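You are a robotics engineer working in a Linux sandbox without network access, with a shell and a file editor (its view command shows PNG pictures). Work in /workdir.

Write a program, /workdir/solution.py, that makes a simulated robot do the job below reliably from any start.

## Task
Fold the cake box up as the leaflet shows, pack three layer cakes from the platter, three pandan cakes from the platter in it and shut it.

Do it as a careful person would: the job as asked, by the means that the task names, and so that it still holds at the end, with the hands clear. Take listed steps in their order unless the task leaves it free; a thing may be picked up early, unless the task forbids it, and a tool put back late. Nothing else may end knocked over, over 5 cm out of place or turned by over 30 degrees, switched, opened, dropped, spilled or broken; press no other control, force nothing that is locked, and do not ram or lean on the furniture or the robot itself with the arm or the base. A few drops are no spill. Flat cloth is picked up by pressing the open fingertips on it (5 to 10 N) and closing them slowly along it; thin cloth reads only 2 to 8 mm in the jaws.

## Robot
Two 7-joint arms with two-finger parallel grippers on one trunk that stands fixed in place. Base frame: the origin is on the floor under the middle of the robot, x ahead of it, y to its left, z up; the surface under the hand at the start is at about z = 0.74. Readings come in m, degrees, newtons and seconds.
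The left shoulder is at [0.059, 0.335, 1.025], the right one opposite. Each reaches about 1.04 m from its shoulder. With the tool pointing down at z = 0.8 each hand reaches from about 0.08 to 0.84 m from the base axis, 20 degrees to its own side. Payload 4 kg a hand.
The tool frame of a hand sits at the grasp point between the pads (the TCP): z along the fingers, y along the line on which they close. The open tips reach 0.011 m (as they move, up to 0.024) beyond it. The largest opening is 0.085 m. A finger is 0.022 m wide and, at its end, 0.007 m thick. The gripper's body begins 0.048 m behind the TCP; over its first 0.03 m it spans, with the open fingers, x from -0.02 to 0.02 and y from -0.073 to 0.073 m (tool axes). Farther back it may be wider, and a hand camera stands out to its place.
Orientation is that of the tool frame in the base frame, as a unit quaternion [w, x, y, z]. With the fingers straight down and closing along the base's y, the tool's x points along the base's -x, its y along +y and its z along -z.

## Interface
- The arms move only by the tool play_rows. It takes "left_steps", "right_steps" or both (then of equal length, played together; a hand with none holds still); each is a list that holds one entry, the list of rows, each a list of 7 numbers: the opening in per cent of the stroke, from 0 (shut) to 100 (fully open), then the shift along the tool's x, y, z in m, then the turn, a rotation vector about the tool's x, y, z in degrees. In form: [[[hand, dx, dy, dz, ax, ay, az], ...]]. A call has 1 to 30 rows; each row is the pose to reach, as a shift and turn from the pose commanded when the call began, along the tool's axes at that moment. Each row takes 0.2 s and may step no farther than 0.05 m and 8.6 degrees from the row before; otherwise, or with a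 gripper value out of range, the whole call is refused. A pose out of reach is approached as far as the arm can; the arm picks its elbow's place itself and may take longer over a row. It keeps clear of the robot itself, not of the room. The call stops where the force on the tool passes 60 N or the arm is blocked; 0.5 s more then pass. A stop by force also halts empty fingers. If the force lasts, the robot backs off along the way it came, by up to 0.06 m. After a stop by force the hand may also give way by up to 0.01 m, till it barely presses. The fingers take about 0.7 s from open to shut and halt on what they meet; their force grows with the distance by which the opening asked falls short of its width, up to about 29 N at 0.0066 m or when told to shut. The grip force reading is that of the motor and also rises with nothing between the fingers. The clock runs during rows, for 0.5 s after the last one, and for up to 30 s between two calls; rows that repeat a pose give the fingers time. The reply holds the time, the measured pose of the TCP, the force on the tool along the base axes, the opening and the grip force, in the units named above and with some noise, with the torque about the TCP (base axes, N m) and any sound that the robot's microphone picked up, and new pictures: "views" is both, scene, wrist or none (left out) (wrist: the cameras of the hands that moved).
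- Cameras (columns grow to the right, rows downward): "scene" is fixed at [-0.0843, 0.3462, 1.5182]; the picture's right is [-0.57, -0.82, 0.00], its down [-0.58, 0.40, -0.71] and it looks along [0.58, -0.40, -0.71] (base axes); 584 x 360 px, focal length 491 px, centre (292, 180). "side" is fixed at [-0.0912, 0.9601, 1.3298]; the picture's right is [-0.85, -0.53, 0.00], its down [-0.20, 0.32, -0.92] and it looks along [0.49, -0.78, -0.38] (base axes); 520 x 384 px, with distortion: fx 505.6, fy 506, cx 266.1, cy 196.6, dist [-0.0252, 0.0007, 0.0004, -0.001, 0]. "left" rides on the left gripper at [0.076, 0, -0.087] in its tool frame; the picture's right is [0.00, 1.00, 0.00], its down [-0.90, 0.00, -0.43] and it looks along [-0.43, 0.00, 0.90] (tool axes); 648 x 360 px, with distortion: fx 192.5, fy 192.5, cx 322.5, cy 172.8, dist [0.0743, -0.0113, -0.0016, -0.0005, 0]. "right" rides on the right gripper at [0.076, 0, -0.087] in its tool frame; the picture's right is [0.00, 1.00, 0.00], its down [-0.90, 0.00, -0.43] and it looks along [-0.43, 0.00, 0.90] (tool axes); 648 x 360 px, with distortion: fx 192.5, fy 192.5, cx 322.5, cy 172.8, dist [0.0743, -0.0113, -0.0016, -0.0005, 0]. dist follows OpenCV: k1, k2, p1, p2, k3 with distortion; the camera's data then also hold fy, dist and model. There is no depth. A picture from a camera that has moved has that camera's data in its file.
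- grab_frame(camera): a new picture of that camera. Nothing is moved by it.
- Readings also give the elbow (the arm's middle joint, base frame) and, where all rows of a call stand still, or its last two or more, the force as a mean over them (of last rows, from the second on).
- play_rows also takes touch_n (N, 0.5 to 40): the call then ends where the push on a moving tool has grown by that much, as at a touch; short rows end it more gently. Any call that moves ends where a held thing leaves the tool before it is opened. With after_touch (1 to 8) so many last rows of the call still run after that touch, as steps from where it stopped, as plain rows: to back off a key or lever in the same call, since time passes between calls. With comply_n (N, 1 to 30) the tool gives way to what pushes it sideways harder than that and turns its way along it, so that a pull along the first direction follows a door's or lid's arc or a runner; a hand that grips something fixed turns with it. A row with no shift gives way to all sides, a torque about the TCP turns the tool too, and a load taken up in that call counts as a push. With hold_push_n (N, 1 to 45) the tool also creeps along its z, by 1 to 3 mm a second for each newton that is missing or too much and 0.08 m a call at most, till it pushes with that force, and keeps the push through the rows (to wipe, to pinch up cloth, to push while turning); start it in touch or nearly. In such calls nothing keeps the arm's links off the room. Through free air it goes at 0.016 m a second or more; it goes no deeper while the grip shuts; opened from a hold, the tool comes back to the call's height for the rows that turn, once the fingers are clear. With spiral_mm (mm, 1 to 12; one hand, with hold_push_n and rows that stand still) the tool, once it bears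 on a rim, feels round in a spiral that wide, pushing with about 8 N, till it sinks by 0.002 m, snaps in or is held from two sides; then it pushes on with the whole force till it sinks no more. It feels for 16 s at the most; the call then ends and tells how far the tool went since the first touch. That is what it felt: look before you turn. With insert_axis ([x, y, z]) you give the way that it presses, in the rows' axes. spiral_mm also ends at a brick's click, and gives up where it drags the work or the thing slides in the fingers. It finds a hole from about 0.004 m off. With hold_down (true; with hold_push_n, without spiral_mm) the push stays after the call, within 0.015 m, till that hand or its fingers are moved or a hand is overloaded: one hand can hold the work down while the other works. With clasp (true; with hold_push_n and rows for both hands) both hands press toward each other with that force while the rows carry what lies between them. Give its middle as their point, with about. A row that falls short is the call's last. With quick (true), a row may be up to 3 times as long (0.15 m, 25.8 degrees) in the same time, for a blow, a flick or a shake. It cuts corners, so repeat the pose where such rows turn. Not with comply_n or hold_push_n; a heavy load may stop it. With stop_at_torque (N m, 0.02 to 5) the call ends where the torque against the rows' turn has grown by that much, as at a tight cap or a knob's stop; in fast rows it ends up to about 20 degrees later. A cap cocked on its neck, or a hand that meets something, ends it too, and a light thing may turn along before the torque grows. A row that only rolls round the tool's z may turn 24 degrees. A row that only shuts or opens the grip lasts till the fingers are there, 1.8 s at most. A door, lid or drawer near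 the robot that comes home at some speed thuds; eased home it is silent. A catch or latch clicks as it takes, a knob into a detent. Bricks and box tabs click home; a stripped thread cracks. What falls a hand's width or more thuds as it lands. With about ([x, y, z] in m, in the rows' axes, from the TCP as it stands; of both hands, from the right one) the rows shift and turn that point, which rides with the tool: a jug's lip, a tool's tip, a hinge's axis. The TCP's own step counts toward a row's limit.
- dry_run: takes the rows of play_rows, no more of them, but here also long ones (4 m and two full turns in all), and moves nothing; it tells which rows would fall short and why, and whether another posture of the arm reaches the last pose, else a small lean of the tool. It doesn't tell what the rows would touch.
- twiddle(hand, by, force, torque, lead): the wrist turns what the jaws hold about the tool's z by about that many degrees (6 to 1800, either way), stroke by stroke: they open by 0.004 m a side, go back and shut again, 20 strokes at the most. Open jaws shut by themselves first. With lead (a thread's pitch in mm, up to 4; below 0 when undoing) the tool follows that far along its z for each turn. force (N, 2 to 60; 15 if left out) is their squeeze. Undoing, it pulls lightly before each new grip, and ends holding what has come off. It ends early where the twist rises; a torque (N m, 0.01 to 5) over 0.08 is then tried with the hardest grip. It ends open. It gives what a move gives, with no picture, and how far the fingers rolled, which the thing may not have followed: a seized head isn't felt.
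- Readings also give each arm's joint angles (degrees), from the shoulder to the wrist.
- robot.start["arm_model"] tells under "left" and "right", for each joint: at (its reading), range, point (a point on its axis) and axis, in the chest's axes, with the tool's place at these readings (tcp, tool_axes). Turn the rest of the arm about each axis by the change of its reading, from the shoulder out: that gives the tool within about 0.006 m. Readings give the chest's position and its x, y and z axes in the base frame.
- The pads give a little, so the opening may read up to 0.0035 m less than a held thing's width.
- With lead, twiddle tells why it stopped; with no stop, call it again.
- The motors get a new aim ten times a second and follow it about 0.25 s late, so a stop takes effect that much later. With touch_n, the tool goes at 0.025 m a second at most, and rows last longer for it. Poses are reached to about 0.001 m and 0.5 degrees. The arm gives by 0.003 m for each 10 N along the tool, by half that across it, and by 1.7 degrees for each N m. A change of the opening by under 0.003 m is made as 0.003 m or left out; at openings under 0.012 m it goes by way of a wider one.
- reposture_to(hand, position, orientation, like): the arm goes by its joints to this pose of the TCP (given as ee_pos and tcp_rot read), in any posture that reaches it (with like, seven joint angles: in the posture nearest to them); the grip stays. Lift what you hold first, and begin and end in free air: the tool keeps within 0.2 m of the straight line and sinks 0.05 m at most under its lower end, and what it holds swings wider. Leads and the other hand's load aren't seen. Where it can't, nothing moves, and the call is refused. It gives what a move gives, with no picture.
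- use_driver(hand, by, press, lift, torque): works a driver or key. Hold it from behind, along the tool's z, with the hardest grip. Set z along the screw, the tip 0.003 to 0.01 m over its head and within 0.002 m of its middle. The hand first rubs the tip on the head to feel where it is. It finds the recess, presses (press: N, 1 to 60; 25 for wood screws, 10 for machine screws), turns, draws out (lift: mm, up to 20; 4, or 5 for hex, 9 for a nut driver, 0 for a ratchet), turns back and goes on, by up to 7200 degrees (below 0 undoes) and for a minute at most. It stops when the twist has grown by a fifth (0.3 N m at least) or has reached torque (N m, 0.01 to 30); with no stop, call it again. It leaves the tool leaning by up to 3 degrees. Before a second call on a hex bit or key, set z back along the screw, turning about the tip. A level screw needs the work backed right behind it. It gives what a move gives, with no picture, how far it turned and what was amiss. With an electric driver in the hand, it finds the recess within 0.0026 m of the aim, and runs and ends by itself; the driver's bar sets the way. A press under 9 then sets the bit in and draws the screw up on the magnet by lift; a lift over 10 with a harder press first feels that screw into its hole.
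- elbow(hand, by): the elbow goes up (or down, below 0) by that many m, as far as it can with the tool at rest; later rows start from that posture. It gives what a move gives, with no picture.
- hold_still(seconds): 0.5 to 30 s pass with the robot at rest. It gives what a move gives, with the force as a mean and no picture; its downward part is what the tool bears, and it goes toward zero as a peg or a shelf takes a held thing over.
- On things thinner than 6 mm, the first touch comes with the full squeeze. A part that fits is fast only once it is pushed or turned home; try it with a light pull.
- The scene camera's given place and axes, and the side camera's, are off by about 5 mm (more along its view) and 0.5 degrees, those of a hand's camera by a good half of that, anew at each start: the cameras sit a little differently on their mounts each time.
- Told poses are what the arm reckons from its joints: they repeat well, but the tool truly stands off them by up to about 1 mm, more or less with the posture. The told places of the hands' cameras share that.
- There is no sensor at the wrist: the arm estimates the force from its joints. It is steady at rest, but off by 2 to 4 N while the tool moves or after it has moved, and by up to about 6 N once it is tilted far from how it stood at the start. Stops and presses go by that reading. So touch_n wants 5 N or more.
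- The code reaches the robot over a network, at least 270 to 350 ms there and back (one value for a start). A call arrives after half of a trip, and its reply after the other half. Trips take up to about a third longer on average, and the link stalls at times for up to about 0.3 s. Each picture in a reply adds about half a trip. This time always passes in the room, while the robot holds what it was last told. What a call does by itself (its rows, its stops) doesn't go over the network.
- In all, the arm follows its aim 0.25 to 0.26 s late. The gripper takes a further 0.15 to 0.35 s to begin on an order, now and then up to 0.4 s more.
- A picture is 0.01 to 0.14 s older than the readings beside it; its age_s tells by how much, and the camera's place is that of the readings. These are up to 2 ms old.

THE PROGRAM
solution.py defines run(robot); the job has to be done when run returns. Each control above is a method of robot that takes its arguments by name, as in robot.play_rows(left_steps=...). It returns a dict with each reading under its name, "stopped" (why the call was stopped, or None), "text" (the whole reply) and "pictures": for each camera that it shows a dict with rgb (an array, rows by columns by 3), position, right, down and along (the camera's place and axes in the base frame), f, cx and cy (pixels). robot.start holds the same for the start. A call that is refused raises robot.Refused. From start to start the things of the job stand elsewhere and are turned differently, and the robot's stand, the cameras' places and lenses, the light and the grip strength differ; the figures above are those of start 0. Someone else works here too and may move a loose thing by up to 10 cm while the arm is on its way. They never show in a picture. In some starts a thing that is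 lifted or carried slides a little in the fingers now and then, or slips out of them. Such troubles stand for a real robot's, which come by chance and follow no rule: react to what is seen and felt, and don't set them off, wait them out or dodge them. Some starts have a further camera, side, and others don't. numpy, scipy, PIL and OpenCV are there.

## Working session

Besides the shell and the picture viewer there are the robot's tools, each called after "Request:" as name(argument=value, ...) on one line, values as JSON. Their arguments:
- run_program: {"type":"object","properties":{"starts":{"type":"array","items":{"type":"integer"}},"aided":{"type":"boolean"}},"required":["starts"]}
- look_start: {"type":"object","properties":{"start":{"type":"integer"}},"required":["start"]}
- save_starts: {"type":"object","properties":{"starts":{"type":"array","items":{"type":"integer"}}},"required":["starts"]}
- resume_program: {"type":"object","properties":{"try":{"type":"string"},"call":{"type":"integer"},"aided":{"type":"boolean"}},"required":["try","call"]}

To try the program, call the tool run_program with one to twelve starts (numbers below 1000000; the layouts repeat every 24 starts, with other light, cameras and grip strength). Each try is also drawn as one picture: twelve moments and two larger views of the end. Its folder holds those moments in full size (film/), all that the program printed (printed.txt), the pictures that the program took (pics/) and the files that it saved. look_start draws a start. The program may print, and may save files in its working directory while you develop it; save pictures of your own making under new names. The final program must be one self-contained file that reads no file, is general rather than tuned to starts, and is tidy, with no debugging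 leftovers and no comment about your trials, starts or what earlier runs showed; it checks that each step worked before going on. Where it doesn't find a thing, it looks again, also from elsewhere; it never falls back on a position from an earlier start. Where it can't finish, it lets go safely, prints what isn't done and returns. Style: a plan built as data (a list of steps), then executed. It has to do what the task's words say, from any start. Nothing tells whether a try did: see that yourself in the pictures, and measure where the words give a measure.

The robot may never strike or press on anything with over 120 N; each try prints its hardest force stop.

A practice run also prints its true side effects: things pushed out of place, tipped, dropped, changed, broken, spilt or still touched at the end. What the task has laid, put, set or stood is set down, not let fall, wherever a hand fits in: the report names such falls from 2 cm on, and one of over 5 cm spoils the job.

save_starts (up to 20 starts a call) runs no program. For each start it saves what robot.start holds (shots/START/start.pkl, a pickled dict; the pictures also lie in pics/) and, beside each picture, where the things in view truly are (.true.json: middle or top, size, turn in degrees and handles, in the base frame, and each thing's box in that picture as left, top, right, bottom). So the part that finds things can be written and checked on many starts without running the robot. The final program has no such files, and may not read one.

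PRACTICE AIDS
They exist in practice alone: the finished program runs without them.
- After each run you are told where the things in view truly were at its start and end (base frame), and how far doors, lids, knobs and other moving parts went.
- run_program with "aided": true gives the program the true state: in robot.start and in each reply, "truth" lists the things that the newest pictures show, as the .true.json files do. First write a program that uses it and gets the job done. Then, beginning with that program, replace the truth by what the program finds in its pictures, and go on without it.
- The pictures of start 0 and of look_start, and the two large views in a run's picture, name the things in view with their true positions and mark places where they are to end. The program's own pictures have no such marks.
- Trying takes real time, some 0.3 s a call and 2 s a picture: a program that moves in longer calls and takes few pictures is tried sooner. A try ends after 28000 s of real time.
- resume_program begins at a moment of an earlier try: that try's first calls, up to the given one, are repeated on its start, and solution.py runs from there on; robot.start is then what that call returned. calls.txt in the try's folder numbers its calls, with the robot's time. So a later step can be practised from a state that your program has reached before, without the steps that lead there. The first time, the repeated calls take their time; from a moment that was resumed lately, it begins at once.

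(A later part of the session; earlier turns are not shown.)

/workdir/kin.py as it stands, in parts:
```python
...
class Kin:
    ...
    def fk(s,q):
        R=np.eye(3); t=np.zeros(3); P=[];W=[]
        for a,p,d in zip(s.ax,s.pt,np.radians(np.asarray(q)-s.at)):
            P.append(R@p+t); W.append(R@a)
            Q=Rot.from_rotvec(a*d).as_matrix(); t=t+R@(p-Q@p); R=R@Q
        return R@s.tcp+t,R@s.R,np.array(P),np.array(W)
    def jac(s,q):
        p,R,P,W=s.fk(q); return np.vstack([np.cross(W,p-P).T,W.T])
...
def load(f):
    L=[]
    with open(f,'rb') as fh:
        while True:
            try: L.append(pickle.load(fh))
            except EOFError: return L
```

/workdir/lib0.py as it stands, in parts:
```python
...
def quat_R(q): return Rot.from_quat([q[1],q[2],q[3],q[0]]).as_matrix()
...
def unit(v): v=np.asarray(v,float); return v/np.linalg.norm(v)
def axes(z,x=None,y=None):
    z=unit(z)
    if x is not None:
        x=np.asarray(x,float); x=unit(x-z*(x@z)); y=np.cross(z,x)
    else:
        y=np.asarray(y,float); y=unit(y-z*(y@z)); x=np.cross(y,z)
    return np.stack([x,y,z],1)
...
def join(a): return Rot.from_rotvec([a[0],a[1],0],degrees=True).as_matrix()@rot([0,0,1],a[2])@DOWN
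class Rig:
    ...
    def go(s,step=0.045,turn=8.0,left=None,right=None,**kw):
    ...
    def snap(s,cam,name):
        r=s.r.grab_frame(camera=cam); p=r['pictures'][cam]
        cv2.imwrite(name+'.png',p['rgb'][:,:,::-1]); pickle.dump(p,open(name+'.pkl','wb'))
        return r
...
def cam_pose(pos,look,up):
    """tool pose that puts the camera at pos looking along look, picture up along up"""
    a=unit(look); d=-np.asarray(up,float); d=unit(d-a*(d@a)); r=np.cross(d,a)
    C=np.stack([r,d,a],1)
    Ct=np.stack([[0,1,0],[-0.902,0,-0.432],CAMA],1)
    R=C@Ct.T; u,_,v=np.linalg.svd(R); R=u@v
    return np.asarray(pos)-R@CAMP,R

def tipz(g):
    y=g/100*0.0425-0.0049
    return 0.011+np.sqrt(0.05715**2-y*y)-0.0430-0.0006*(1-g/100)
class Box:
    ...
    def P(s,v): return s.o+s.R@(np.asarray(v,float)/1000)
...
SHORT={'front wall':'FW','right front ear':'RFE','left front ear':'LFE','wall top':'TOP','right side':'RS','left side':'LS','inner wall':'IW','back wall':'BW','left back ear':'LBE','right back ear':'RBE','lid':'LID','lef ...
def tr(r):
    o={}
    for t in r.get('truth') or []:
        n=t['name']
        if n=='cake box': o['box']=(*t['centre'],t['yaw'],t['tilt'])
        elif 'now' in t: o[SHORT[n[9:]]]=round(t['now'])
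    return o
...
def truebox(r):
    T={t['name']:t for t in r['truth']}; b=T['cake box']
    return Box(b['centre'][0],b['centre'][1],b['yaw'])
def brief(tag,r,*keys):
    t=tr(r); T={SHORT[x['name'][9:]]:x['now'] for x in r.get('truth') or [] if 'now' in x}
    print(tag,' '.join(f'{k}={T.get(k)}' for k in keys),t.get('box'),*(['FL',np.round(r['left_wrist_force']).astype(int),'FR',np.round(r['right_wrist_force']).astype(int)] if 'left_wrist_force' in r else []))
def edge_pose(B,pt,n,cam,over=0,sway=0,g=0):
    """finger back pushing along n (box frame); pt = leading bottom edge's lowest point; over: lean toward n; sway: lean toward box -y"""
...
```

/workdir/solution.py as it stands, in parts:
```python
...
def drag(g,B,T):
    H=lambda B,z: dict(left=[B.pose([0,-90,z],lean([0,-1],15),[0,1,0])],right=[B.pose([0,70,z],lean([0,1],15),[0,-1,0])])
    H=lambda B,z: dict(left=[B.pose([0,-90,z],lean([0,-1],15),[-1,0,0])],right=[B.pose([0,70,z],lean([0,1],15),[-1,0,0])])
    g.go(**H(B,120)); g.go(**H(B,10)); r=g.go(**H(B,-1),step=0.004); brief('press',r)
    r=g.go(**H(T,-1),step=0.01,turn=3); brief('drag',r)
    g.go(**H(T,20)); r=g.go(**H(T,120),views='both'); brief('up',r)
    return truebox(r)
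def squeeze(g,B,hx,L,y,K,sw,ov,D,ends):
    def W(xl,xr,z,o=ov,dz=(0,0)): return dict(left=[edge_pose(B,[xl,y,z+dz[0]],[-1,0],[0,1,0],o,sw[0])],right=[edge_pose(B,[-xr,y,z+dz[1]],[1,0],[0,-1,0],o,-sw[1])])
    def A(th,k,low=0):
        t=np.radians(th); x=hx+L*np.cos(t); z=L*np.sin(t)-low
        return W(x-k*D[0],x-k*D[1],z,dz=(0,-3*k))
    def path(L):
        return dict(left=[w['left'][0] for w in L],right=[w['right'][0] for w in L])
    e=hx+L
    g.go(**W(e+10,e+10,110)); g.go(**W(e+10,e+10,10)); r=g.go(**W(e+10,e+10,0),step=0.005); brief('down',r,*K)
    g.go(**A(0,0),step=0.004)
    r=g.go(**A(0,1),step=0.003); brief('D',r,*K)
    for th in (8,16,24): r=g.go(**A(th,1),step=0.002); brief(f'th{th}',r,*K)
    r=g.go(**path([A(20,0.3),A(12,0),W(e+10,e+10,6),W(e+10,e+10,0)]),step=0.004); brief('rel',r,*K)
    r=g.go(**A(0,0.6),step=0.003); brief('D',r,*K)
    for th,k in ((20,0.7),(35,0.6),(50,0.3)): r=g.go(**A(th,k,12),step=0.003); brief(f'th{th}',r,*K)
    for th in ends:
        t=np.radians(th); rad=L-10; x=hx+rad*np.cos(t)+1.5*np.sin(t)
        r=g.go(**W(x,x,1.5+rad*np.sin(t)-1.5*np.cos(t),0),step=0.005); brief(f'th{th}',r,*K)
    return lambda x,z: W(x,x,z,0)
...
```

Request:
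run_program(starts=[0], aided=true)

```text
start 0: the program ran to its end; ended at 95 s after 51 calls; force stops 0; side effects: none; picture: runs/021_start0/film.png
truly, at the start (base frame, m): cake box middle [0.507, -0.184, 0.741], turned -159.0 degrees; layer cake middle [0.502, 0.212, 0.755], turned -82.0 degrees; cake box inside top [0.507, -0.185, 0.743], turned -159.0 degrees; layer cake middle [0.363, 0.197, 0.755], turned -80.0 degrees; layer cake middle [0.433, 0.204, 0.755], turned -89.0 degrees; pandan cake middle [0.37, 0.127, 0.755], turned -84.0 degrees; pandan cake middle [0.51, 0.142, 0.755], turned 16.0 degrees; pandan cake middle [0.44, 0.135, 0.755], turned -34.0 degrees; platter middle [0.436, 0.171, 0.746], turned -84.0 degrees; cake box front wall middle [0.47, -0.089, 0.741], turned to -0.0 degrees (shut 90.0, open 0.0); cake box right front ear middle [0.362, -0.13, 0.741], turned to -0.0 degrees (shut 90.0, open 0.0); cake box wall top middle [0.46, -0.064, 0.741], turned to -0.0 degrees (shut 90.0, open 0.0); cake box right side middle [0.399, -0.226, 0.741], turned to 0.0 degrees (shut 90.0, open 0.0); cake box inner wall middle [0.45, -0.038, 0.741], turned to 0.0 degrees (shut 90.0, open 0.0); cake box left front ear middle [0.578, -0.046, 0.741], turned to -0.0 degrees (shut 90.0, open 0.0); cake box back wall middle [0.544, -0.278, 0.741], turned to -0.0 degrees (shut 90.0, open 0.0)
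truly, at the end (base frame, m): cake box middle [0.436, -0.148, 0.742], turned -175.0 degrees; layer cake middle [0.502, 0.212, 0.755], turned -82.0 degrees; cake box inside top [0.436, -0.15, 0.743], turned -175.0 degrees; layer cake middle [0.363, 0.197, 0.755], turned -80.0 degrees; layer cake middle [0.433, 0.204, 0.755], turned -89.0 degrees; pandan cake middle [0.37, 0.127, 0.755], turned -84.0 degrees; pandan cake middle [0.51, 0.142, 0.755], turned 16.0 degrees; pandan cake middle [0.44, 0.135, 0.755], turned -34.0 degrees; cake box right lid wing middle [0.348, -0.357, 0.742], turned to 0.0 degrees (shut 90.0, open 0.0); cake box left lid wing middle [0.559, -0.338, 0.742], turned to 0.0 degrees (shut 90.0, open 0.0); cake box lid middle [0.453, -0.345, 0.741], turned to 0.0 degrees (shut 90.0, open 0.0); cake box right back ear middle [0.329, -0.259, 0.742], turned to 0.0 degrees (shut 90.0, open 0.0); cake box left back ear middle [0.56, -0.238, 0.742], turned to 0.0 degrees (shut 90.0, open 0.0); cake box lid flap middle [0.461, -0.436, 0.742], turned to 0.0 degrees (shut 90.0, open 0.0); cake box back wall middle [0.445, -0.249, 0.742], turned to -0.0 degrees (shut 90.0, open 0.0); cake box right side middle [0.32, -0.159, 0.742], turned to 0.1 degrees (shut 90.0, open 0.0)
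truly, parts that move: cake box front wall turns from 90 (shut) to 0 (open) degrees: -0 at the start, -0 to -0 on the way, -0 at the end; cake box right front ear turns from 90 (shut) to 0 (open) degrees: -0 at the start, -0 to -0 on the way, 0 at the end; cake box wall top turns from 90 (shut) to 0 (open) degrees: -0 at the start, -0 to -0 on the way, 0 at the end; cake box right side turns from 90 (shut) to 0 (open) degrees: 0 at the start, 0 to 0.1 on the way, 0.1 at the end; cake box inner wall turns from 90 (shut) to 0 (open) degrees: 0 at the start, 0 to 0 on the way, 0 at the end; cake box left front ear turns from 90 (shut) to 0 (open) degrees: -0 at the start, -0 to -0 on the way, 0 at the end; cake box back wall turns from 90 (shut) to 0 (open) degrees: -0 at the start, -0 to -0 on the way, -0 at the end; cake box right back ear turns from 90 (shut) to 0 (open) degrees: 0 at the start, 0 to 0 on the way, 0 at the end
0) FL [ 2  2 -2] FR [ 0 -1 -1]
th24 RS=-0.0 LS=0.3 (0.434, -0.153, 0.742, -172.0, 0) FL [ 1  1 -1] FR [ 0 -1 -1]
rel RS=-0.0 LS=0.3 (0.434, -0.153, 0.742, -172.0, 0) FL [0 0 3] FR [ 1 -1  1]
D RS=-0.0 LS=0.2 (0.447, -0.154, 0.742, -172.0, 0) FL [-2 -1  2] FR [4 0 1]
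th20 RS=-0.0 LS=0.1 (0.439, -0.155, 0.742, -172.0, 0) FL [-1  1 -2] FR [0 0 1]
th35 RS=-0.0 LS=0.1 (0.439, -0.155, 0.742, -172.0, 0) FL [ 1  1 -2] FR [0 0 0]
th50 RS=-0.0 LS=0.1 (0.439, -0.155, 0.742, -172.0, 0) FL [ 2  0 -2] FR [1 0 0]
th70 RS=-0.0 LS=0.1 (0.439, -0.155, 0.742, -172.0, 0) FL [ 0  1 -1] FR [ 0  0 -1]
th90 RS=-0.0 LS=0.1 (0.439, -0.155, 0.742, -172.0, 0) FL [-1  2  1] FR [ 0 -1  0]
th115 RS=-0.0 LS=0.1 (0.439, -0.155, 0.742, -172.0, 0) FL [ 0  1 -1] FR [-1 -1  1]
th135 RS=-0.0 LS=0.1 (0.439, -0.155, 0.742, -172.0, 0) FL [-1  0 -1] FR [ 1 -1  0]
th145 RS=-0.0 LS=0.1 (0.439, -0.155, 0.742, -172.0, 0) FL [0 0 0] FR [0 0 0]
rel RS=-0.0 LS=0.1 RFE=0.0 LBE=0.0 LFE=0.0 RBE=0.0 (0.439, -0.155, 0.742, -172.0, 0) FL [ 1  1 -3] FR [ 0 -1  0]
down RW=0.0 LW=0.0 (0.439, -0.155, 0.742, -172.0, 0) FL [ 2  1 -1] FR [0 0 0]
D RW=0.0 LW=0.3 (0.433, -0.153, 0.742, -174.0, 0) FL [-2  1  2] FR [4 1 3]
th8 RW=0.0 LW=0.3 (0.432, -0.152, 0.742, -175.0, 0) FL [ 1  1 -2] FR [1 0 0]
th16 RW=0.0 LW=0.3 (0.432, -0.152, 0.742, -175.0, 0) FL [ 2  0 -2] FR [0 0 0]
th24 RW=0.0 LW=0.3 (0.432, -0.152, 0.742, -175.0, 0) FL [ 1  0 -3] FR [0 0 0]
rel RW=-0.0 LW=0.3 (0.432, -0.152, 0.742, -175.0, 0) FL [0 0 2] FR [0 0 0]
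D RW=-0.0 LW=0.1 (0.439, -0.149, 0.742, -174.0, 0) FL [-5  0  4] FR [ 3 -1  0]
th20 RW=0.0 LW=0.0 (0.436, -0.148, 0.742, -175.0, 0) FL [-1  0  1] FR [1 0 0]
th35 RW=0.0 LW=0.0 (0.436, -0.148, 0.742, -175.0, 0) FL [ 1  0 -2] FR [ 1 -1  0]
th50 RW=0.0 LW=0.0 (0.436, -0.148, 0.742, -175.0, 0) FL [ 1  0 -2] FR [ 0 -2 -1]
th70 RW=0.0 LW=0.0 (0.436, -0.148, 0.742, -175.0, 0) FL [1 0 0] FR [-1  0  0]
th90 RW=0.0 LW=0.0 (0.436, -0.148, 0.742, -175.0, 0) FL [ 0 -1 -1] FR [0 0 0]
th120 RW=0.0 LW=0.0 (0.436, -0.148, 0.742, -175.0, 0) FL [0 0 0] FR [0 1 0]
th145 RW=0.0 LW=0.0 (0.436, -0.148, 0.742, -175.0, 0) FL [0 1 0] FR [0 0 0]
th165 RW=0.0 LW=0.0 (0.436, -0.148, 0.742, -175.0, 0) FL [0 1 0] FR [-1  0  1]
z6 RW=0.0 LW=0.0 (0.436, -0.148, 0.742, -175.0, 0) FL [1 1 0] FR [-1  0  2]
z2 RW=0.0 LW=0.0 (0.436, -0.148, 0.742, -175.0, 0) FL [3 0 2] FR [-1  0  2]
z-3 RW=0.0 LW=0.0 (0.436, -0.148, 0.742, -175.0, 0) FL [2 3 7] FR [-4  0 11]
rel RW=0.0 LW=0.0 (0.436, -0.148, 0.742, -175.0, 0) FL [ 1  0 -1] FR [ 0 -2  1]
```

```bash
cd /workdir; head -9 runs/021_start0/printed.txt; python3 - <<'EOF'
from kin import *
from lib0 import quat_R
np.set_printoptions(precision=1,suppress=True,linewidth=200)
L=load('runs/021_start0/log.pkl')
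for i in list(range(7,14)):
    l=L[i];r=l['r']; print(i,*[(np.array(r[h+'_ee_pos'])-l['cmd'][h][0])*1000 for h in('left','right')],r['left_wrist_force'],r['right_wrist_force'])
EOF
```

```text
press  (0.507, -0.184, 0.741, -159.0, 0) FL [0 2 6] FR [-2 -2  9]
drag  (0.455, -0.148, 0.741, -172.0, 0) FL [1 0 5] FR [ 4 -2  6]
up  (0.454, -0.147, 0.742, -173.0, 0) FL [ 2  1 -2] FR [-2  0 -1]
down RS=0.0 LS=0.0 (0.454, -0.147, 0.742, -173.0, 0) FL [ 2  1 -1] FR [0 0 0]
D RS=-0.0 LS=0.4 (0.438, -0.152, 0.741, -172.0, 0) FL [-1  0  2] FR [2 1 4]
th8 RS=-0.0 LS=0.3 (0.434, -0.153, 0.742, -172.0, 0) FL [ 1  0 -2] FR [ 0  0 -1]
th16 RS=-0.0 LS=0.3 (0.434, -0.153, 0.742, -172.0, 0) FL [ 2  2 -2] FR [ 0 -1 -1]
th24 RS=-0.0 LS=0.3 (0.434, -0.153, 0.742, -172.0, 0) FL [ 1  1 -1] FR [ 0 -1 -1]
rel RS=-0.0 LS=0.3 (0.434, -0.153, 0.742, -172.0, 0) FL [0 0 3] FR [ 1 -1  1]
7 [-0.5 -0.5  0.1] [-0.5 -0.2  0. ] [0.0, 0.6, -1.5] [-0.3, -0.1, -0.2]
8 [-0.6 -0.6  0.5] [-0.6  0.3 -0.1] [0.8, 2.9, -2.2] [-0.1, 0.2, 0.2]
9 [0.1 0.4 0.3] [-0.3  0.   0.1] [1.5, 1.2, -1.0] [0.2, 0.4, 0.4]
10 [-0.7 -0.3  0.6] [0.2 0.  0.6] [1.6, 0.0, -1.0] [-0.1, 0.6, 0.5]
11 [-0.9 -0.7  1.9] [1.9 0.  2.6] [-1.0, -0.3, 1.7] [2.3, 1.0, 4.4]
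12 [-0.3  0.2  0. ] [-0.6 -0.1  0.3] [1.1, 0.5, -2.2] [-0.5, 0.3, -0.6]
13 [ 0.1 -0.   0.4] [-0.3 -0.1  0. ] [2.4, 1.5, -2.1] [0.0, -0.9, -0.9]
```

```bash
cd /workdir; cp e1.py e_sq.py; cat > e1.py <<'EOF'
def main(robot):
    g=Rig(robot)
    tip=np.array([0.45,-0.08,0.90])
    for k,(psi,gg) in enumerate([(90,0),(90,100),(180,0)]):
        R=join([0,0,psi])
        if k==0: g.go(right=[(tip+[0,-0.1,0.05],R,gg)])
        g.go(right=[(tip+[0,-0.1,0.03],R,gg)])
        p,Rl=cam_pose(tip+[0,0.16,0.03],[0,-1,0],[0,0,-1])
        g.go(left=[(p,Rl,100)])
        g.go(right=[(tip+[0,0.02,0.0243],R,gg)]*3); g.snap('left',f'f{k}')
        g.go(right=[(tip+[0,-0.1,0.0243],R,gg)]); g.snap('left',f'g{k}')
def main(robot):
    g=Rig(robot)
    tip=np.array([0.45,-0.08,0.90])
    p,Rl=cam_pose(tip+[0,0.09,0.0],[0,-1,0],[1,0,0])
    g.go(right=[(tip+[0,-0.15,0.03],join([0,0,90]),0)])
    g.go(left=[(p,Rl,100)])
    for k,(psi,gg,d) in enumerate([(90,0,-0.1),(180,0,-0.1),(180,0,-0.04),(270,0,-0.1),(270,0,-0.04),(270,100,-0.05)]):
        R=join([0,0,psi-180]) 
        g.go(right=[(tip+[0,-0.12,0.0243],R,gg)])
        g.go(right=[(tip+[0,d,0.0243],R,gg)]); g.snap('left',f'f{k}')
        g.go(right=[(tip+[0,-0.12,0.0243],R,gg)])
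EOF
cat lib0.py e1.py > solution.py
```

```text
(no output)
```

Request:
run_program(starts=[0])

```text
start 0: the program ran to its end; ended at 47 s after 28 calls; force stops 0; side effects: none; picture: runs/022_start0/film.png
truly, at the start (base frame, m): cake box middle [0.507, -0.184, 0.741], turned -159.0 degrees; layer cake middle [0.502, 0.212, 0.755], turned -82.0 degrees; cake box inside top [0.507, -0.185, 0.743], turned -159.0 degrees; layer cake middle [0.363, 0.197, 0.755], turned -80.0 degrees; layer cake middle [0.433, 0.204, 0.755], turned -89.0 degrees; pandan cake middle [0.37, 0.127, 0.755], turned -84.0 degrees; pandan cake middle [0.51, 0.142, 0.755], turned 16.0 degrees; pandan cake middle [0.44, 0.135, 0.755], turned -34.0 degrees; platter middle [0.436, 0.171, 0.746], turned -84.0 degrees; cake box front wall middle [0.47, -0.089, 0.741], turned to -0.0 degrees (shut 90.0, open 0.0); cake box right front ear middle [0.362, -0.13, 0.741], turned to -0.0 degrees (shut 90.0, open 0.0); cake box wall top middle [0.46, -0.064, 0.741], turned to -0.0 degrees (shut 90.0, open 0.0); cake box right side middle [0.399, -0.226, 0.741], turned to 0.0 degrees (shut 90.0, open 0.0); cake box inner wall middle [0.45, -0.038, 0.741], turned to 0.0 degrees (shut 90.0, open 0.0); cake box left front ear middle [0.578, -0.046, 0.741], turned to -0.0 degrees (shut 90.0, open 0.0); cake box back wall middle [0.544, -0.278, 0.741], turned to -0.0 degrees (shut 90.0, open 0.0)
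truly, at the end (base frame, m): cake box middle [0.507, -0.184, 0.741], turned -159.0 degrees; layer cake middle [0.502, 0.212, 0.755], turned -82.0 degrees; cake box inside top [0.507, -0.185, 0.743], turned -159.0 degrees; layer cake middle [0.363, 0.197, 0.755], turned -80.0 degrees; layer cake middle [0.433, 0.204, 0.755], turned -89.0 degrees; pandan cake middle [0.37, 0.127, 0.755], turned -84.0 degrees; pandan cake middle [0.51, 0.142, 0.755], turned 16.0 degrees; pandan cake middle [0.44, 0.135, 0.755], turned -34.0 degrees; cake box front wall middle [0.47, -0.089, 0.741], turned to -0.0 degrees (shut 90.0, open 0.0); cake box wall top middle [0.46, -0.064, 0.741], turned to -0.0 degrees (shut 90.0, open 0.0); cake box right front ear middle [0.362, -0.13, 0.741], turned to -0.0 degrees (shut 90.0, open 0.0); cake box inner wall middle [0.45, -0.038, 0.741], turned to 0.0 degrees (shut 90.0, open 0.0); cake box right side middle [0.399, -0.226, 0.741], turned to 0.0 degrees (shut 90.0, open 0.0); cake box right back ear middle [0.435, -0.32, 0.741], turned to 0.0 degrees (shut 90.0, open 0.0); cake box back wall middle [0.544, -0.278, 0.741], turned to -0.0 degrees (shut 90.0, open 0.0); cake box left front ear middle [0.578, -0.046, 0.741], turned to -0.0 degrees (shut 90.0, open 0.0)
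truly, parts that move: cake box front wall turns from 90 (shut) to 0 (open) degrees: -0 at the start, -0 to -0 on the way, -0 at the end; cake box right front ear turns from 90 (shut) to 0 (open) degrees: -0 at the start, -0 to -0 on the way, -0 at the end; cake box wall top turns from 90 (shut) to 0 (open) degrees: -0 at the start, -0 to -0 on the way, -0 at the end; cake box right side turns from 90 (shut) to 0 (open) degrees: 0 at the start, 0 to 0 on the way, 0 at the end; cake box inner wall turns from 90 (shut) to 0 (open) degrees: 0 at the start, 0 to 0 on the way, 0 at the end; cake box left front ear turns from 90 (shut) to 0 (open) degrees: -0 at the start, -0 to -0 on the way, -0 at the end; cake box back wall turns from 90 (shut) to 0 (open) degrees: -0 at the start, -0 to -0 on the way, -0 at the end; cake box right back ear turns from 90 (shut) to 0 (open) degrees: 0 at the start, 0 to 0 on the way, 0 at the end
```

```bash
cd /workdir; cat runs/022_start0/printed.txt; python3 -c "
import cv2,numpy as np
im=[cv2.resize(cv2.rotate(cv2.imread(f'runs/022_start0/f{i}.png')[:260,120:480],cv2.ROTATE_90_CLOCKWISE),None,fx=2,fy=2,interpolation=cv2.INTER_CUBIC) for i in range(6)]
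im=[np.clip((i/255.)**0.6*255,0,255).astype(np.uint8) for i in im]
cv2.imwrite('v/a.png',np.vstack([np.hstack(im[:3]),np.hstack(im[3:])]))
"
```

```text
(no output)
```

View /workdir/v/a.png

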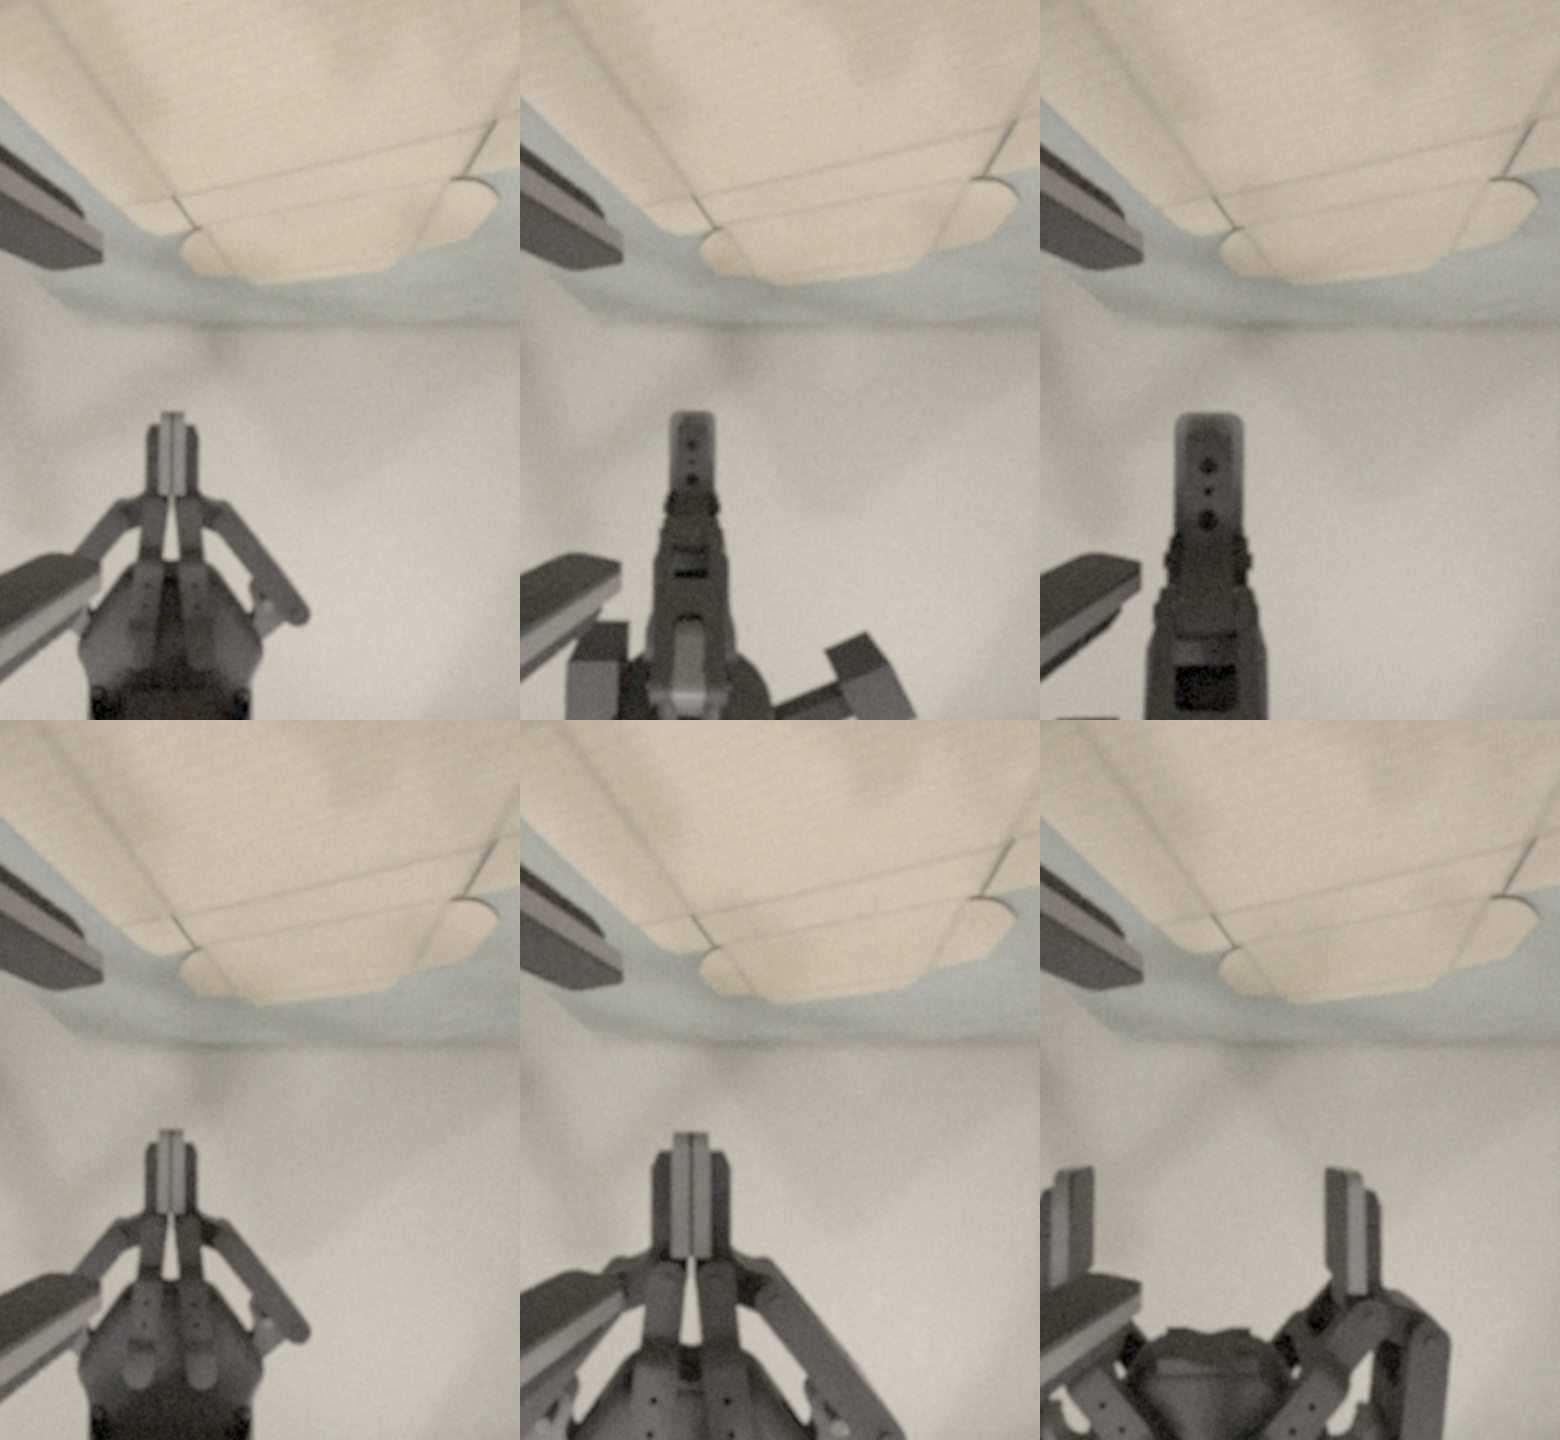

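```bash
cd /workdir; cat >> lib0.py <<'EOF'
def face_pose(B,pt,n,cam,over=0,sway=0,g=0):
    """lateral finger faces pushing along n; cam=+1: camera toward n, -1: away"""
    n=unit([n[0],n[1],0]); s=np.array([0,-1.,0]); s=s-n*(s@n)
    up=np.array([0,0,1.])*np.cos(np.radians(sway))+(unit(s)*np.sin(np.radians(sway)) if sway else 0)
    up=up*np.cos(np.radians(over))+n*np.sin(np.radians(over))
    R=axes(-up,x=cam*n)
    off=np.array([cam*11,0,tipz(g)*1000])
    c=np.asarray(pt,float)-R@off+np.array([0,0,(7+g*0.425)*abs(R[2,1])+(22*np.sin(np.radians(-over)) if over<0 else 0)])
    return (B.P(c),B.R@R,g)
def dev(g,B):
    r=g.last; o=[]
    for h in('left','right'):
        e=(np.array(r[h+'_ee_pos'])-g.p[h])@B.R*1000; F=np.array(r[h+'_wrist_force'])@B.R
        o.append('%5.1f %4.1f F%3.0f %3.0f'%(e[0],e[2],F[0],F[2]))
    return ' | '.join(o)
def ang(r,*K):
    T={SHORT[x['name'][9:]]:x['now'] for x in r.get('truth') or [] if 'now' in x}
    return ' '.join(f'{k}={T.get(k)}' for k in K)
EOF
python3 - <<'EOF'
s=open('/workdir/e_sq.py').read()
s=s[:s.index('def squeeze')]+'''
def main(robot):
    g=Rig(robot)
    B=drag(g,Box(0.507,-0.184,-158.7),Box(0.43,-0.135,173))
    for ov,sw,z in ((0,0,0),(0,15,0),(10,15,0),(5,15,-2),(-6,0,0)):
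        def W(x,z): return dict(left=[edge_pose(B,[x,10,z],[-1,0],[0,1,0],ov,sw)],right=[edge_pose(B,[-x,10,z],[1,0],[0,-1,0],ov,-sw)])
        e=140.5
        print('ov,sw,z',ov,sw,z)
        g.go(**W(e+12,90)); g.go(**W(e+12,10)); r=g.go(**W(e+12,z),step=0.005)
        for D in (0,4,8,12,16,20):
            r=g.go(**W(e-D,z),step=0.002); print(D,dev(g,B),ang(r,'RS','LS'),tr(r)['box'][2])
            if D>4 and np.linalg.norm(r['right_wrist_force'][:2])<5: break
        g.go(**W(e+12,z+2),step=0.004); r=g.go(**W(e+12,90),views='both'); B=truebox(r)
'''
open('/workdir/e1.py','w').write(s)
EOF
cat lib0.py e1.py > solution.py
```

```text
(no output)
```

Request:
run_program(starts=[0], aided=true)

```text
start 0: the program ran to its end; ended at 93 s after 56 calls; force stops 0; side effects: none; picture: runs/023_start0/film.png
truly, at the start (base frame, m): cake box middle [0.507, -0.184, 0.741], turned -159.0 degrees; layer cake middle [0.502, 0.212, 0.755], turned -82.0 degrees; cake box inside top [0.507, -0.185, 0.743], turned -159.0 degrees; layer cake middle [0.363, 0.197, 0.755], turned -80.0 degrees; layer cake middle [0.433, 0.204, 0.755], turned -89.0 degrees; pandan cake middle [0.37, 0.127, 0.755], turned -84.0 degrees; pandan cake middle [0.51, 0.142, 0.755], turned 16.0 degrees; pandan cake middle [0.44, 0.135, 0.755], turned -34.0 degrees; platter middle [0.436, 0.171, 0.746], turned -84.0 degrees; cake box front wall middle [0.47, -0.089, 0.741], turned to -0.0 degrees (shut 90.0, open 0.0); cake box right front ear middle [0.362, -0.13, 0.741], turned to -0.0 degrees (shut 90.0, open 0.0); cake box wall top middle [0.46, -0.064, 0.741], turned to -0.0 degrees (shut 90.0, open 0.0); cake box right side middle [0.399, -0.226, 0.741], turned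 to 0.0 degrees (shut 90.0, open 0.0); cake box inner wall middle [0.45, -0.038, 0.741], turned to 0.0 degrees (shut 90.0, open 0.0); cake box left front ear middle [0.578, -0.046, 0.741], turned to -0.0 degrees (shut 90.0, open 0.0); cake box back wall middle [0.544, -0.278, 0.741], turned to -0.0 degrees (shut 90.0, open 0.0)
truly, at the end (base frame, m): cake box middle [0.331, -0.141, 0.742], turned -167.0 degrees; layer cake middle [0.502, 0.212, 0.755], turned -82.0 degrees; cake box inside top [0.331, -0.143, 0.743], turned -167.0 degrees; layer cake middle [0.363, 0.197, 0.755], turned -80.0 degrees; layer cake middle [0.433, 0.204, 0.755], turned -89.0 degrees; pandan cake middle [0.37, 0.127, 0.755], turned -84.0 degrees; pandan cake middle [0.51, 0.142, 0.755], turned 16.0 degrees; pandan cake middle [0.44, 0.135, 0.755], turned -34.0 degrees; cake box left side middle [0.444, -0.115, 0.742], turned to -0.4 degrees (shut 90.0, open 0.0); cake box right side middle [0.218, -0.167, 0.741], turned to -1.4 degrees (shut 90.0, open 0.0); cake box left back ear middle [0.466, -0.213, 0.742], turned to 0.0 degrees (shut 90.0, open 0.0); cake box right back ear middle [0.24, -0.265, 0.741], turned to 0.4 degrees (shut 90.0, open 0.0); cake box left front ear middle [0.421, -0.015, 0.742], turned to 0.2 degrees (shut 90.0, open 0.0); cake box right front ear middle [0.195, -0.067, 0.74], turned to -1.4 degrees (shut 90.0, open 0.0); cake box back wall middle [0.353, -0.24, 0.742], turned to 0.0 degrees (shut 90.0, open 0.0); cake box front wall middle [0.308, -0.042, 0.742], turned to 0.0 degrees (shut 90.0, open 0.0)
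truly, parts that move: cake box front wall turns from 90 (shut) to 0 (open) degrees: -0 at the start, -0 to 0.1 on the way, 0 at the end; cake box right front ear turns from 90 (shut) to 0 (open) degrees: -0 at the start, -1.4 to 0.4 on the way, -1.4 at the end; cake box wall top turns from 90 (shut) to 0 (open) degrees: -0 at the start, -0 to 0.1 on the way, 0.1 at the end; cake box right side turns from 90 (shut) to 0 (open) degrees: 0 at the start, -7.3 to 0.3 on the way, -1.4 at the end; cake box inner wall turns from 90 (shut) to 0 (open) degrees: 0 at the start, 0 to 0 on the way, 0 at the end; cake box left front ear turns from 90 (shut) to 0 (open) degrees: -0 at the start, -0 to 0.2 on the way, 0.2 at the end; cake box back wall turns from 90 (shut) to 0 (open) degrees: -0 at the start, -0.4 to 0.1 on the way, 0 at the end; cake box right back ear turns from 90 (shut) to 0 (open) degrees: 0 at the start, 0 to 0.4 on the way, 0.4 at the end
press  (0.507, -0.184, 0.741, -159.0, 0) FL [0 2 6] FR [-2 -2  9]
drag  (0.445, -0.143, 0.741, -177.0, 0) FL [ 1 -2  6] FR [ 5 -1  7]
up  (0.444, -0.143, 0.742, -178.0, 0) FL [ 2  0 -3] FR [-2  0 -1]
ov,sw,z 0 0 0
0   0.1  0.3 F  0  -1 |  -0.5  0.4 F -1  -0 RS=0.0 LS=0.0 0.742
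4   2.8  0.3 F  4  -1 |  -2.5  1.1 F -4  -0 RS=0.0 LS=0.0 0.742
8   6.4  0.3 F  9   1 |  -5.4  2.4 F -9  -1 RS=0.0 LS=0.4 0.742
12  10.2  0.4 F 12   1 |  -8.4  4.4 F-13  -0 RS=0.2 LS=1.7 0.743
16  13.5  0.6 F 17   2 | -11.5  5.3 F-17  -0 RS=0.3 LS=4.5 0.742
20  -1.9  3.0 F -4   4 |  -0.1  0.6 F -0  -1 RS=0.0 LS=0.7 0.741
ov,sw,z 0 15 0
0   0.2  0.5 F -1   0 |  -0.2  0.0 F  0   0 RS=-0.0 LS=0.7 0.742
4   2.7  0.4 F  2  -0 |  -1.9  0.6 F -4  -0 RS=-0.0 LS=0.7 0.742
8   6.4  0.4 F  6  -0 |  -5.5  1.8 F -9   0 RS=0.0 LS=0.7 0.742
12   9.8  0.5 F 10   0 |  -8.7  3.3 F-12   0 RS=0.0 LS=0.7 0.743
16  13.3  0.6 F 15   1 | -12.0  3.5 F-17   0 RS=0.0 LS=2.2 0.743
20  -0.2  2.7 F -4  -0 |   0.0  0.8 F  3  -1 RS=-1.2 LS=1.5 0.742
ov,sw,z 10 15 0
0  -0.3  0.3 F  1  -1 |   0.2 -0.3 F -1   0 RS=-1.0 LS=1.1 0.742
4   0.2  0.9 F  0  -2 |   0.3 -0.3 F -0  -1 RS=-1.9 LS=0.6 0.742
8  -0.2  0.7 F -1  -2 |  -0.3  0.2 F -0  -1 RS=-2.3 LS=0.5 0.742
ov,sw,z 5 15 -2
0   0.4  0.6 F -0  -1 |  -2.5  1.8 F -2   3 RS=-1.6 LS=0.5 0.742
4   1.7  0.6 F  2   0 |  -3.9  1.7 F -4   2 RS=-1.6 LS=0.5 0.742
8   5.8  0.7 F  7   0 |  -6.3  1.7 F -9   0 RS=-1.5 LS=0.5 0.742
12   9.4  0.0 F 11  -0 |  -9.0  2.2 F-12  -0 RS=-2.2 LS=0.5 0.742
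16  12.9 -0.3 F 15   0 | -12.7  2.9 F-16   0 RS=-2.1 LS=0.7 0.742
20  -3.2  1.3 F -1   0 |  -8.5  1.8 F-10   0 RS=-7.3 LS=-1.5 0.742
ov,sw,z -6 0 0
0   0.3  5.1 F -1   0 |  -0.5  1.1 F -2   3 RS=-1.5 LS=-0.5 0.742
4   0.3  4.9 F -1  -0 |  -0.8  1.0 F -1   2 RS=-1.5 LS=-0.5 0.742
8   0.1  4.8 F -1   0 |  -2.0  3.2 F -2   5 RS=-1.5 LS=-0.4 0.742
```

```bash
cd /workdir; python3 - <<'EOF'
s=open('/workdir/e_sq.py').read()
s=s[:s.index('def squeeze')]+'''
def main(robot):
    g=Rig(robot)
    B=drag(g,Box(0.507,-0.184,-158.7),Box(0.44,-0.135,168))
    for ov,gg,z in ((0,70,-1),(5,70,-1)):
        def W(x,z): return dict(left=[face_pose(B,[x+2,10,z],[-1,0],-1,ov,0,gg)],right=[face_pose(B,[-x-2,10,z-1],[1,0],-1,ov,0,gg)])
        e=140.5-2
        print('ov,g,z',ov,gg,z)
        g.go(**W(e+12,90)); g.go(**W(e+12,10)); r=g.go(**W(e+12,z),step=0.005)
        for D in (0,6,12,16,19,22,25,28):
            r=g.go(**W(e-D,z),step=0.002); print(D,dev(g,B),ang(r,'RS','LS'),tr(r)['box'][2])
            if D>4 and np.linalg.norm(r['right_wrist_force'][:2])<5: break
        g.go(**W(e-D+10,z+3),step=0.004);g.go(**W(e+12,z+6),step=0.004); r=g.go(**W(e+12,90),views='both'); B=truebox(r); brief('rel',r,'RS','LS')
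'''
open('/workdir/e1.py','w').write(s)
EOF
cat lib0.py e1.py > solution.py
```

```text
(no output)
```

Request:
run_program(starts=[0], aided=true)

```text
start 0: the program ran to its end; ended at 62 s after 36 calls; force stops 0; side effects: none; picture: runs/024_start0/film.png
truly, at the start (base frame, m): cake box middle [0.507, -0.184, 0.741], turned -159.0 degrees; layer cake middle [0.502, 0.212, 0.755], turned -82.0 degrees; cake box inside top [0.507, -0.185, 0.743], turned -159.0 degrees; layer cake middle [0.363, 0.197, 0.755], turned -80.0 degrees; layer cake middle [0.433, 0.204, 0.755], turned -89.0 degrees; pandan cake middle [0.37, 0.127, 0.755], turned -84.0 degrees; pandan cake middle [0.51, 0.142, 0.755], turned 16.0 degrees; pandan cake middle [0.44, 0.135, 0.755], turned -34.0 degrees; platter middle [0.436, 0.171, 0.746], turned -84.0 degrees; cake box front wall middle [0.47, -0.089, 0.741], turned to -0.0 degrees (shut 90.0, open 0.0); cake box right front ear middle [0.362, -0.13, 0.741], turned to -0.0 degrees (shut 90.0, open 0.0); cake box wall top middle [0.46, -0.064, 0.741], turned to -0.0 degrees (shut 90.0, open 0.0); cake box right side middle [0.399, -0.226, 0.741], turned to 0.0 degrees (shut 90.0, open 0.0); cake box inner wall middle [0.45, -0.038, 0.741], turned to 0.0 degrees (shut 90.0, open 0.0); cake box left front ear middle [0.578, -0.046, 0.741], turned to -0.0 degrees (shut 90.0, open 0.0); cake box back wall middle [0.544, -0.278, 0.741], turned to -0.0 degrees (shut 90.0, open 0.0)
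truly, at the end (base frame, m): cake box middle [0.453, -0.144, 0.742], turned -180.0 degrees; layer cake middle [0.502, 0.212, 0.755], turned -82.0 degrees; cake box inside top [0.453, -0.145, 0.743], turned -180.0 degrees; layer cake middle [0.363, 0.197, 0.755], turned -80.0 degrees; layer cake middle [0.433, 0.204, 0.755], turned -89.0 degrees; pandan cake middle [0.37, 0.127, 0.755], turned -84.0 degrees; pandan cake middle [0.51, 0.142, 0.755], turned 16.0 degrees; pandan cake middle [0.44, 0.135, 0.755], turned -34.0 degrees; cake box left side middle [0.569, -0.143, 0.742], turned to 1.1 degrees (shut 90.0, open 0.0); cake box right side middle [0.337, -0.144, 0.742], turned to 1.3 degrees (shut 90.0, open 0.0); cake box left back ear middle [0.569, -0.244, 0.742], turned to 0.0 degrees (shut 90.0, open 0.0); cake box right back ear middle [0.337, -0.245, 0.742], turned to 0.0 degrees (shut 90.0, open 0.0); cake box right front ear middle [0.337, -0.041, 0.742], turned to -0.0 degrees (shut 90.0, open 0.0); cake box left front ear middle [0.569, -0.041, 0.742], turned to -0.0 degrees (shut 90.0, open 0.0); cake box back wall middle [0.453, -0.245, 0.742], turned to -0.1 degrees (shut 90.0, open 0.0); cake box front wall middle [0.453, -0.042, 0.742], turned to 0.0 degrees (shut 90.0, open 0.0)
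truly, parts that move: cake box front wall turns from 90 (shut) to 0 (open) degrees: -0 at the start, -0 to -0 on the way, 0 at the end; cake box right front ear turns from 90 (shut) to 0 (open) degrees: -0 at the start, -0 to -0 on the way, -0 at the end; cake box wall top turns from 90 (shut) to 0 (open) degrees: -0 at the start, -0 to 0.1 on the way, 0.1 at the end; cake box right side turns from 90 (shut) to 0 (open) degrees: 0 at the start, 0 to 1.3 on the way, 1.3 at the end; cake box inner wall turns from 90 (shut) to 0 (open) degrees: 0 at the start, 0 to 0 on the way, 0 at the end; cake box left front ear turns from 90 (shut) to 0 (open) degrees: -0 at the start, -0 to -0 on the way, -0 at the end; cake box back wall turns from 90 (shut) to 0 (open) degrees: -0 at the start, -0.1 to -0 on the way, -0.1 at the end; cake box right back ear turns from 90 (shut) to 0 (open) degrees: 0 at the start, 0 to 0 on the way, 0 at the end
press  (0.507, -0.184, 0.741, -159.0, 0) FL [1 0 6] FR [-2 -2  9]
drag  (0.455, -0.145, 0.741, -179.0, 0) FL [ 0 -3  6] FR [6 1 7]
up  (0.454, -0.144, 0.742, -180.0, 0) FL [ 1  0 -3] FR [-2  0 -1]
ov,g,z 0 70 -1
0   0.7  1.0 F  1   2 |  -1.3  2.2 F -2   2 RS=0.0 LS=0.0 0.742
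6   6.2  1.0 F  9   4 |  -5.5  2.3 F -9  -0 RS=-0.0 LS=0.0 0.742
12  11.9  1.0 F 15   6 | -11.1  4.2 F-18  -1 RS=0.0 LS=1.7 0.742
16  15.8  1.0 F 21   7 | -14.6  5.5 F-23  -1 RS=-0.0 LS=3.4 0.742
19  18.7  1.0 F 24   8 | -17.5  7.4 F-26  -0 RS=-0.0 LS=5.5 0.741
22  21.6  1.0 F 28   8 | -20.3  8.4 F-30  -0 RS=-0.0 LS=6.9 0.741
25  24.5  1.0 F 32   9 | -23.1  8.6 F-30   0 RS=-0.0 LS=7.0 0.741
28  27.4  0.9 F 35  10 | -26.0  8.7 F-31   0 RS=-0.0 LS=7.0 0.741
STOP stopped in row 7 (left hand): the held thing left the tool; the commanded pose is now the measured one
rel RS=0.6 LS=1.2 (0.454, -0.144, 0.742, -180.0, 0) FL [ 2  1 -2] FR [ 0 -1  0]
ov,g,z 5 70 -1
0   1.4  0.9 F  2   2 |  -1.3  2.1 F -2   3 RS=0.6 LS=1.2 0.742
6   6.5  0.9 F  9   3 |  -5.6  2.4 F -9   1 RS=0.6 LS=1.2 0.742
12  12.3  0.9 F 17   6 | -10.9  3.9 F-18  -0 RS=0.6 LS=3.0 0.742
16  16.1  1.0 F 22   6 | -14.6  5.9 F-22  -1 RS=0.7 LS=5.1 0.741
19  19.1  0.9 F 26   7 | -17.1  7.0 F-25   0 RS=0.7 LS=6.6 0.741
22  21.7  1.1 F 30   8 | -19.9  9.0 F-30   0 RS=0.7 LS=8.6 0.741
25  24.7  1.1 F 33   8 | -22.6  9.9 F-31   1 RS=0.7 LS=9.9 0.741
28  27.5  1.1 F 36   9 | -25.3 10.9 F-31   2 RS=0.7 LS=10.9 0.741
STOP stopped in row 7 (left hand): the held thing left the tool; the commanded pose is now the measured one
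rel RS=1.3 LS=1.1 (0.453, -0.144, 0.742, -180.0, 0) FL [ 0  1 -1] FR [1 0 0]
```

```bash
cd /workdir; cat > fit.py <<'EOF'
from kin import *
from lib0 import quat_R,tipz
import sys
from scipy.optimize import nnls
np.set_printoptions(precision=4,suppress=True,linewidth=200)
st=pickle.load(open('shots/0/start.pkl','rb'))
A=[];b=[];N=[]
for run in sys.argv[1:]:
  L=load(f'runs/{run}_start0/log.pkl')
  for h in('left','right'):
    K=Kin(st,h)
    for l in L:
        r=l['r']; q=r[h+'_joint angles']; p,R,_,_=K.fk(q)
        f=np.array(r[h+'_wrist_force'])
        if np.linalg.norm(f)<8 or r['stopped']: continue
        F=np.r_[f,np.cross(R[:,2]*0.022,f)]
        e=np.r_[np.array(r[h+'_ee_pos'])-l['cmd'][h][0],Rot.from_matrix(quat_R(r[h+'_tcp_rot'])@l['cmd'][h][1].T).as_rotvec()]
        if np.linalg.norm(e[:3])>0.03: continue
        J=K.jac(q); tau=J.T@F
        w=np.array([1,1,1,.2,.2,.2])
        A.append(J*tau*w[:,None]); b.append(e*w); N.append((run,h,f,e,J,tau))
A=np.vstack(A);b=np.concatenate(b)
c,res=nnls(A,b); print(1/(c+1e-9),np.std(A@c-b)*1000,np.std(b)*1000)
G=np.array([[1,1,1,1,0,0,0],[0,0,0,0,1,1,1]]).T
c2,res=nnls(A@G,b); print(1/c2,np.std(A@G@c2-b)*1000)
for run,h,f,e,J,tau in N[::max(1,len(N)//14)]:
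    m=J@(G@c2*tau); print(run,h,f,np.round(e[:3]*1000,1),np.round(m[:3]*1000,1),np.round(np.degrees(e[3:]),1),np.round(np.degrees(m[3:]),1))
EOF
python3 fit.py 020 023 024
```

```text
[1.2439e+03 9.0534e+02 6.8357e+02 1.1795e+03 3.2673e+02 2.9239e+02 1.0000e+09] 0.9898128474930437 6.66653246729791
[942.0759 333.6026] 1.077085338278582
020 left [-9.8 -0.3 -1.5] [-7.1 -0.7 -0.3] [-8.7  0.6 -2. ] [-0.1  0.7 -0.4] [ 0.4  0.7 -0.5]
020 left [-10.9  -0.7  -2.9] [-16.2  -2.   -3.5] [-12.5  -0.5  -3.9] [ 0.2  1.3 -0.8] [ 0.4  0.9 -0.7]
020 right [ 8.5  1.2 -1. ] [ 5.7 -1.   2.2] [ 6.1 -0.3  2.5] [-0.  -0.8 -0.1] [ 0.1 -0.8 -0.3]
020 right [13.2  1.7  0. ] [9.1 0.2 3.5] [ 8.6 -0.1  4.1] [-0.2 -1.4  0.2] [-0.1 -1.3 -0.3]
023 left [-17.5   0.7   2.3] [-13.4  -1.9   0.6] [-13.4  -0.9  -1.4] [-0.   1.3 -0.5] [ 0.3  1.1 -0.4]
023 right [-1.8 -1.5  8.7] [ 0.1 -0.3  4.2] [ 0.5 -0.1  2. ] [ 0.1 -0.1  0.1] [ 0.  -0.1 -0. ]
023 right [8.5 0.6 0.1] [ 5.6 -0.4  1.8] [ 6.5 -0.2  2.2] [ 0.  -0.9 -0.2] [ 0.1 -0.9 -0.3]
023 right [16.3  2.3  0.4] [12.7  1.7  2.9] [12.8  1.2  4.4] [ 0.3 -1.8 -0.4] [ 0.4 -1.7 -0.5]
024 left [-24.4   4.3   7.8] [-18.7  -0.6   1. ] [-18.   -0.8  -0.8] [ 0.2  1.3 -0.3] [ 0.4  1.5 -0.6]
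024 left [-9.4  2.3  3.3] [-6.5 -0.4  0.9] [-7.1  0.2 -0.2] [ 0.1  0.6 -0.2] [ 0.2  0.6 -0.2]
024 left [-32.7   6.    8.3] [-24.7  -0.9   1.1] [-25.2   0.   -0.9] [ 0.3  2.2 -0.5] [ 0.7  2.3 -0.9]
024 right [ 8.7 -0.9 -0.4] [ 5.5 -1.4  2.3] [ 6.1 -1.3  2.3] [ 0.  -0.8  0.1] [ 0.  -0.9 -0.1]
024 right [30.5 -3.4  0.3] [23.1 -3.2  8.6] [21.8 -4.4  9.4] [ 0.1 -3.6 -0.2] [ 0.2 -3.1 -0.4]
024 right [22.2 -1.1 -0.6] [14.6 -2.   5.9] [15.6 -1.8  7.1] [ 0.1 -2.1 -0.2] [ 0.2 -2.2 -0.2]
024 right [23.4 -2.2  1.1] [15.8 -2.2  7.4] [17.  -2.6  8.1] [ 0.1 -2.3 -0.2] [ 0.2 -2.4 -0.3]
```

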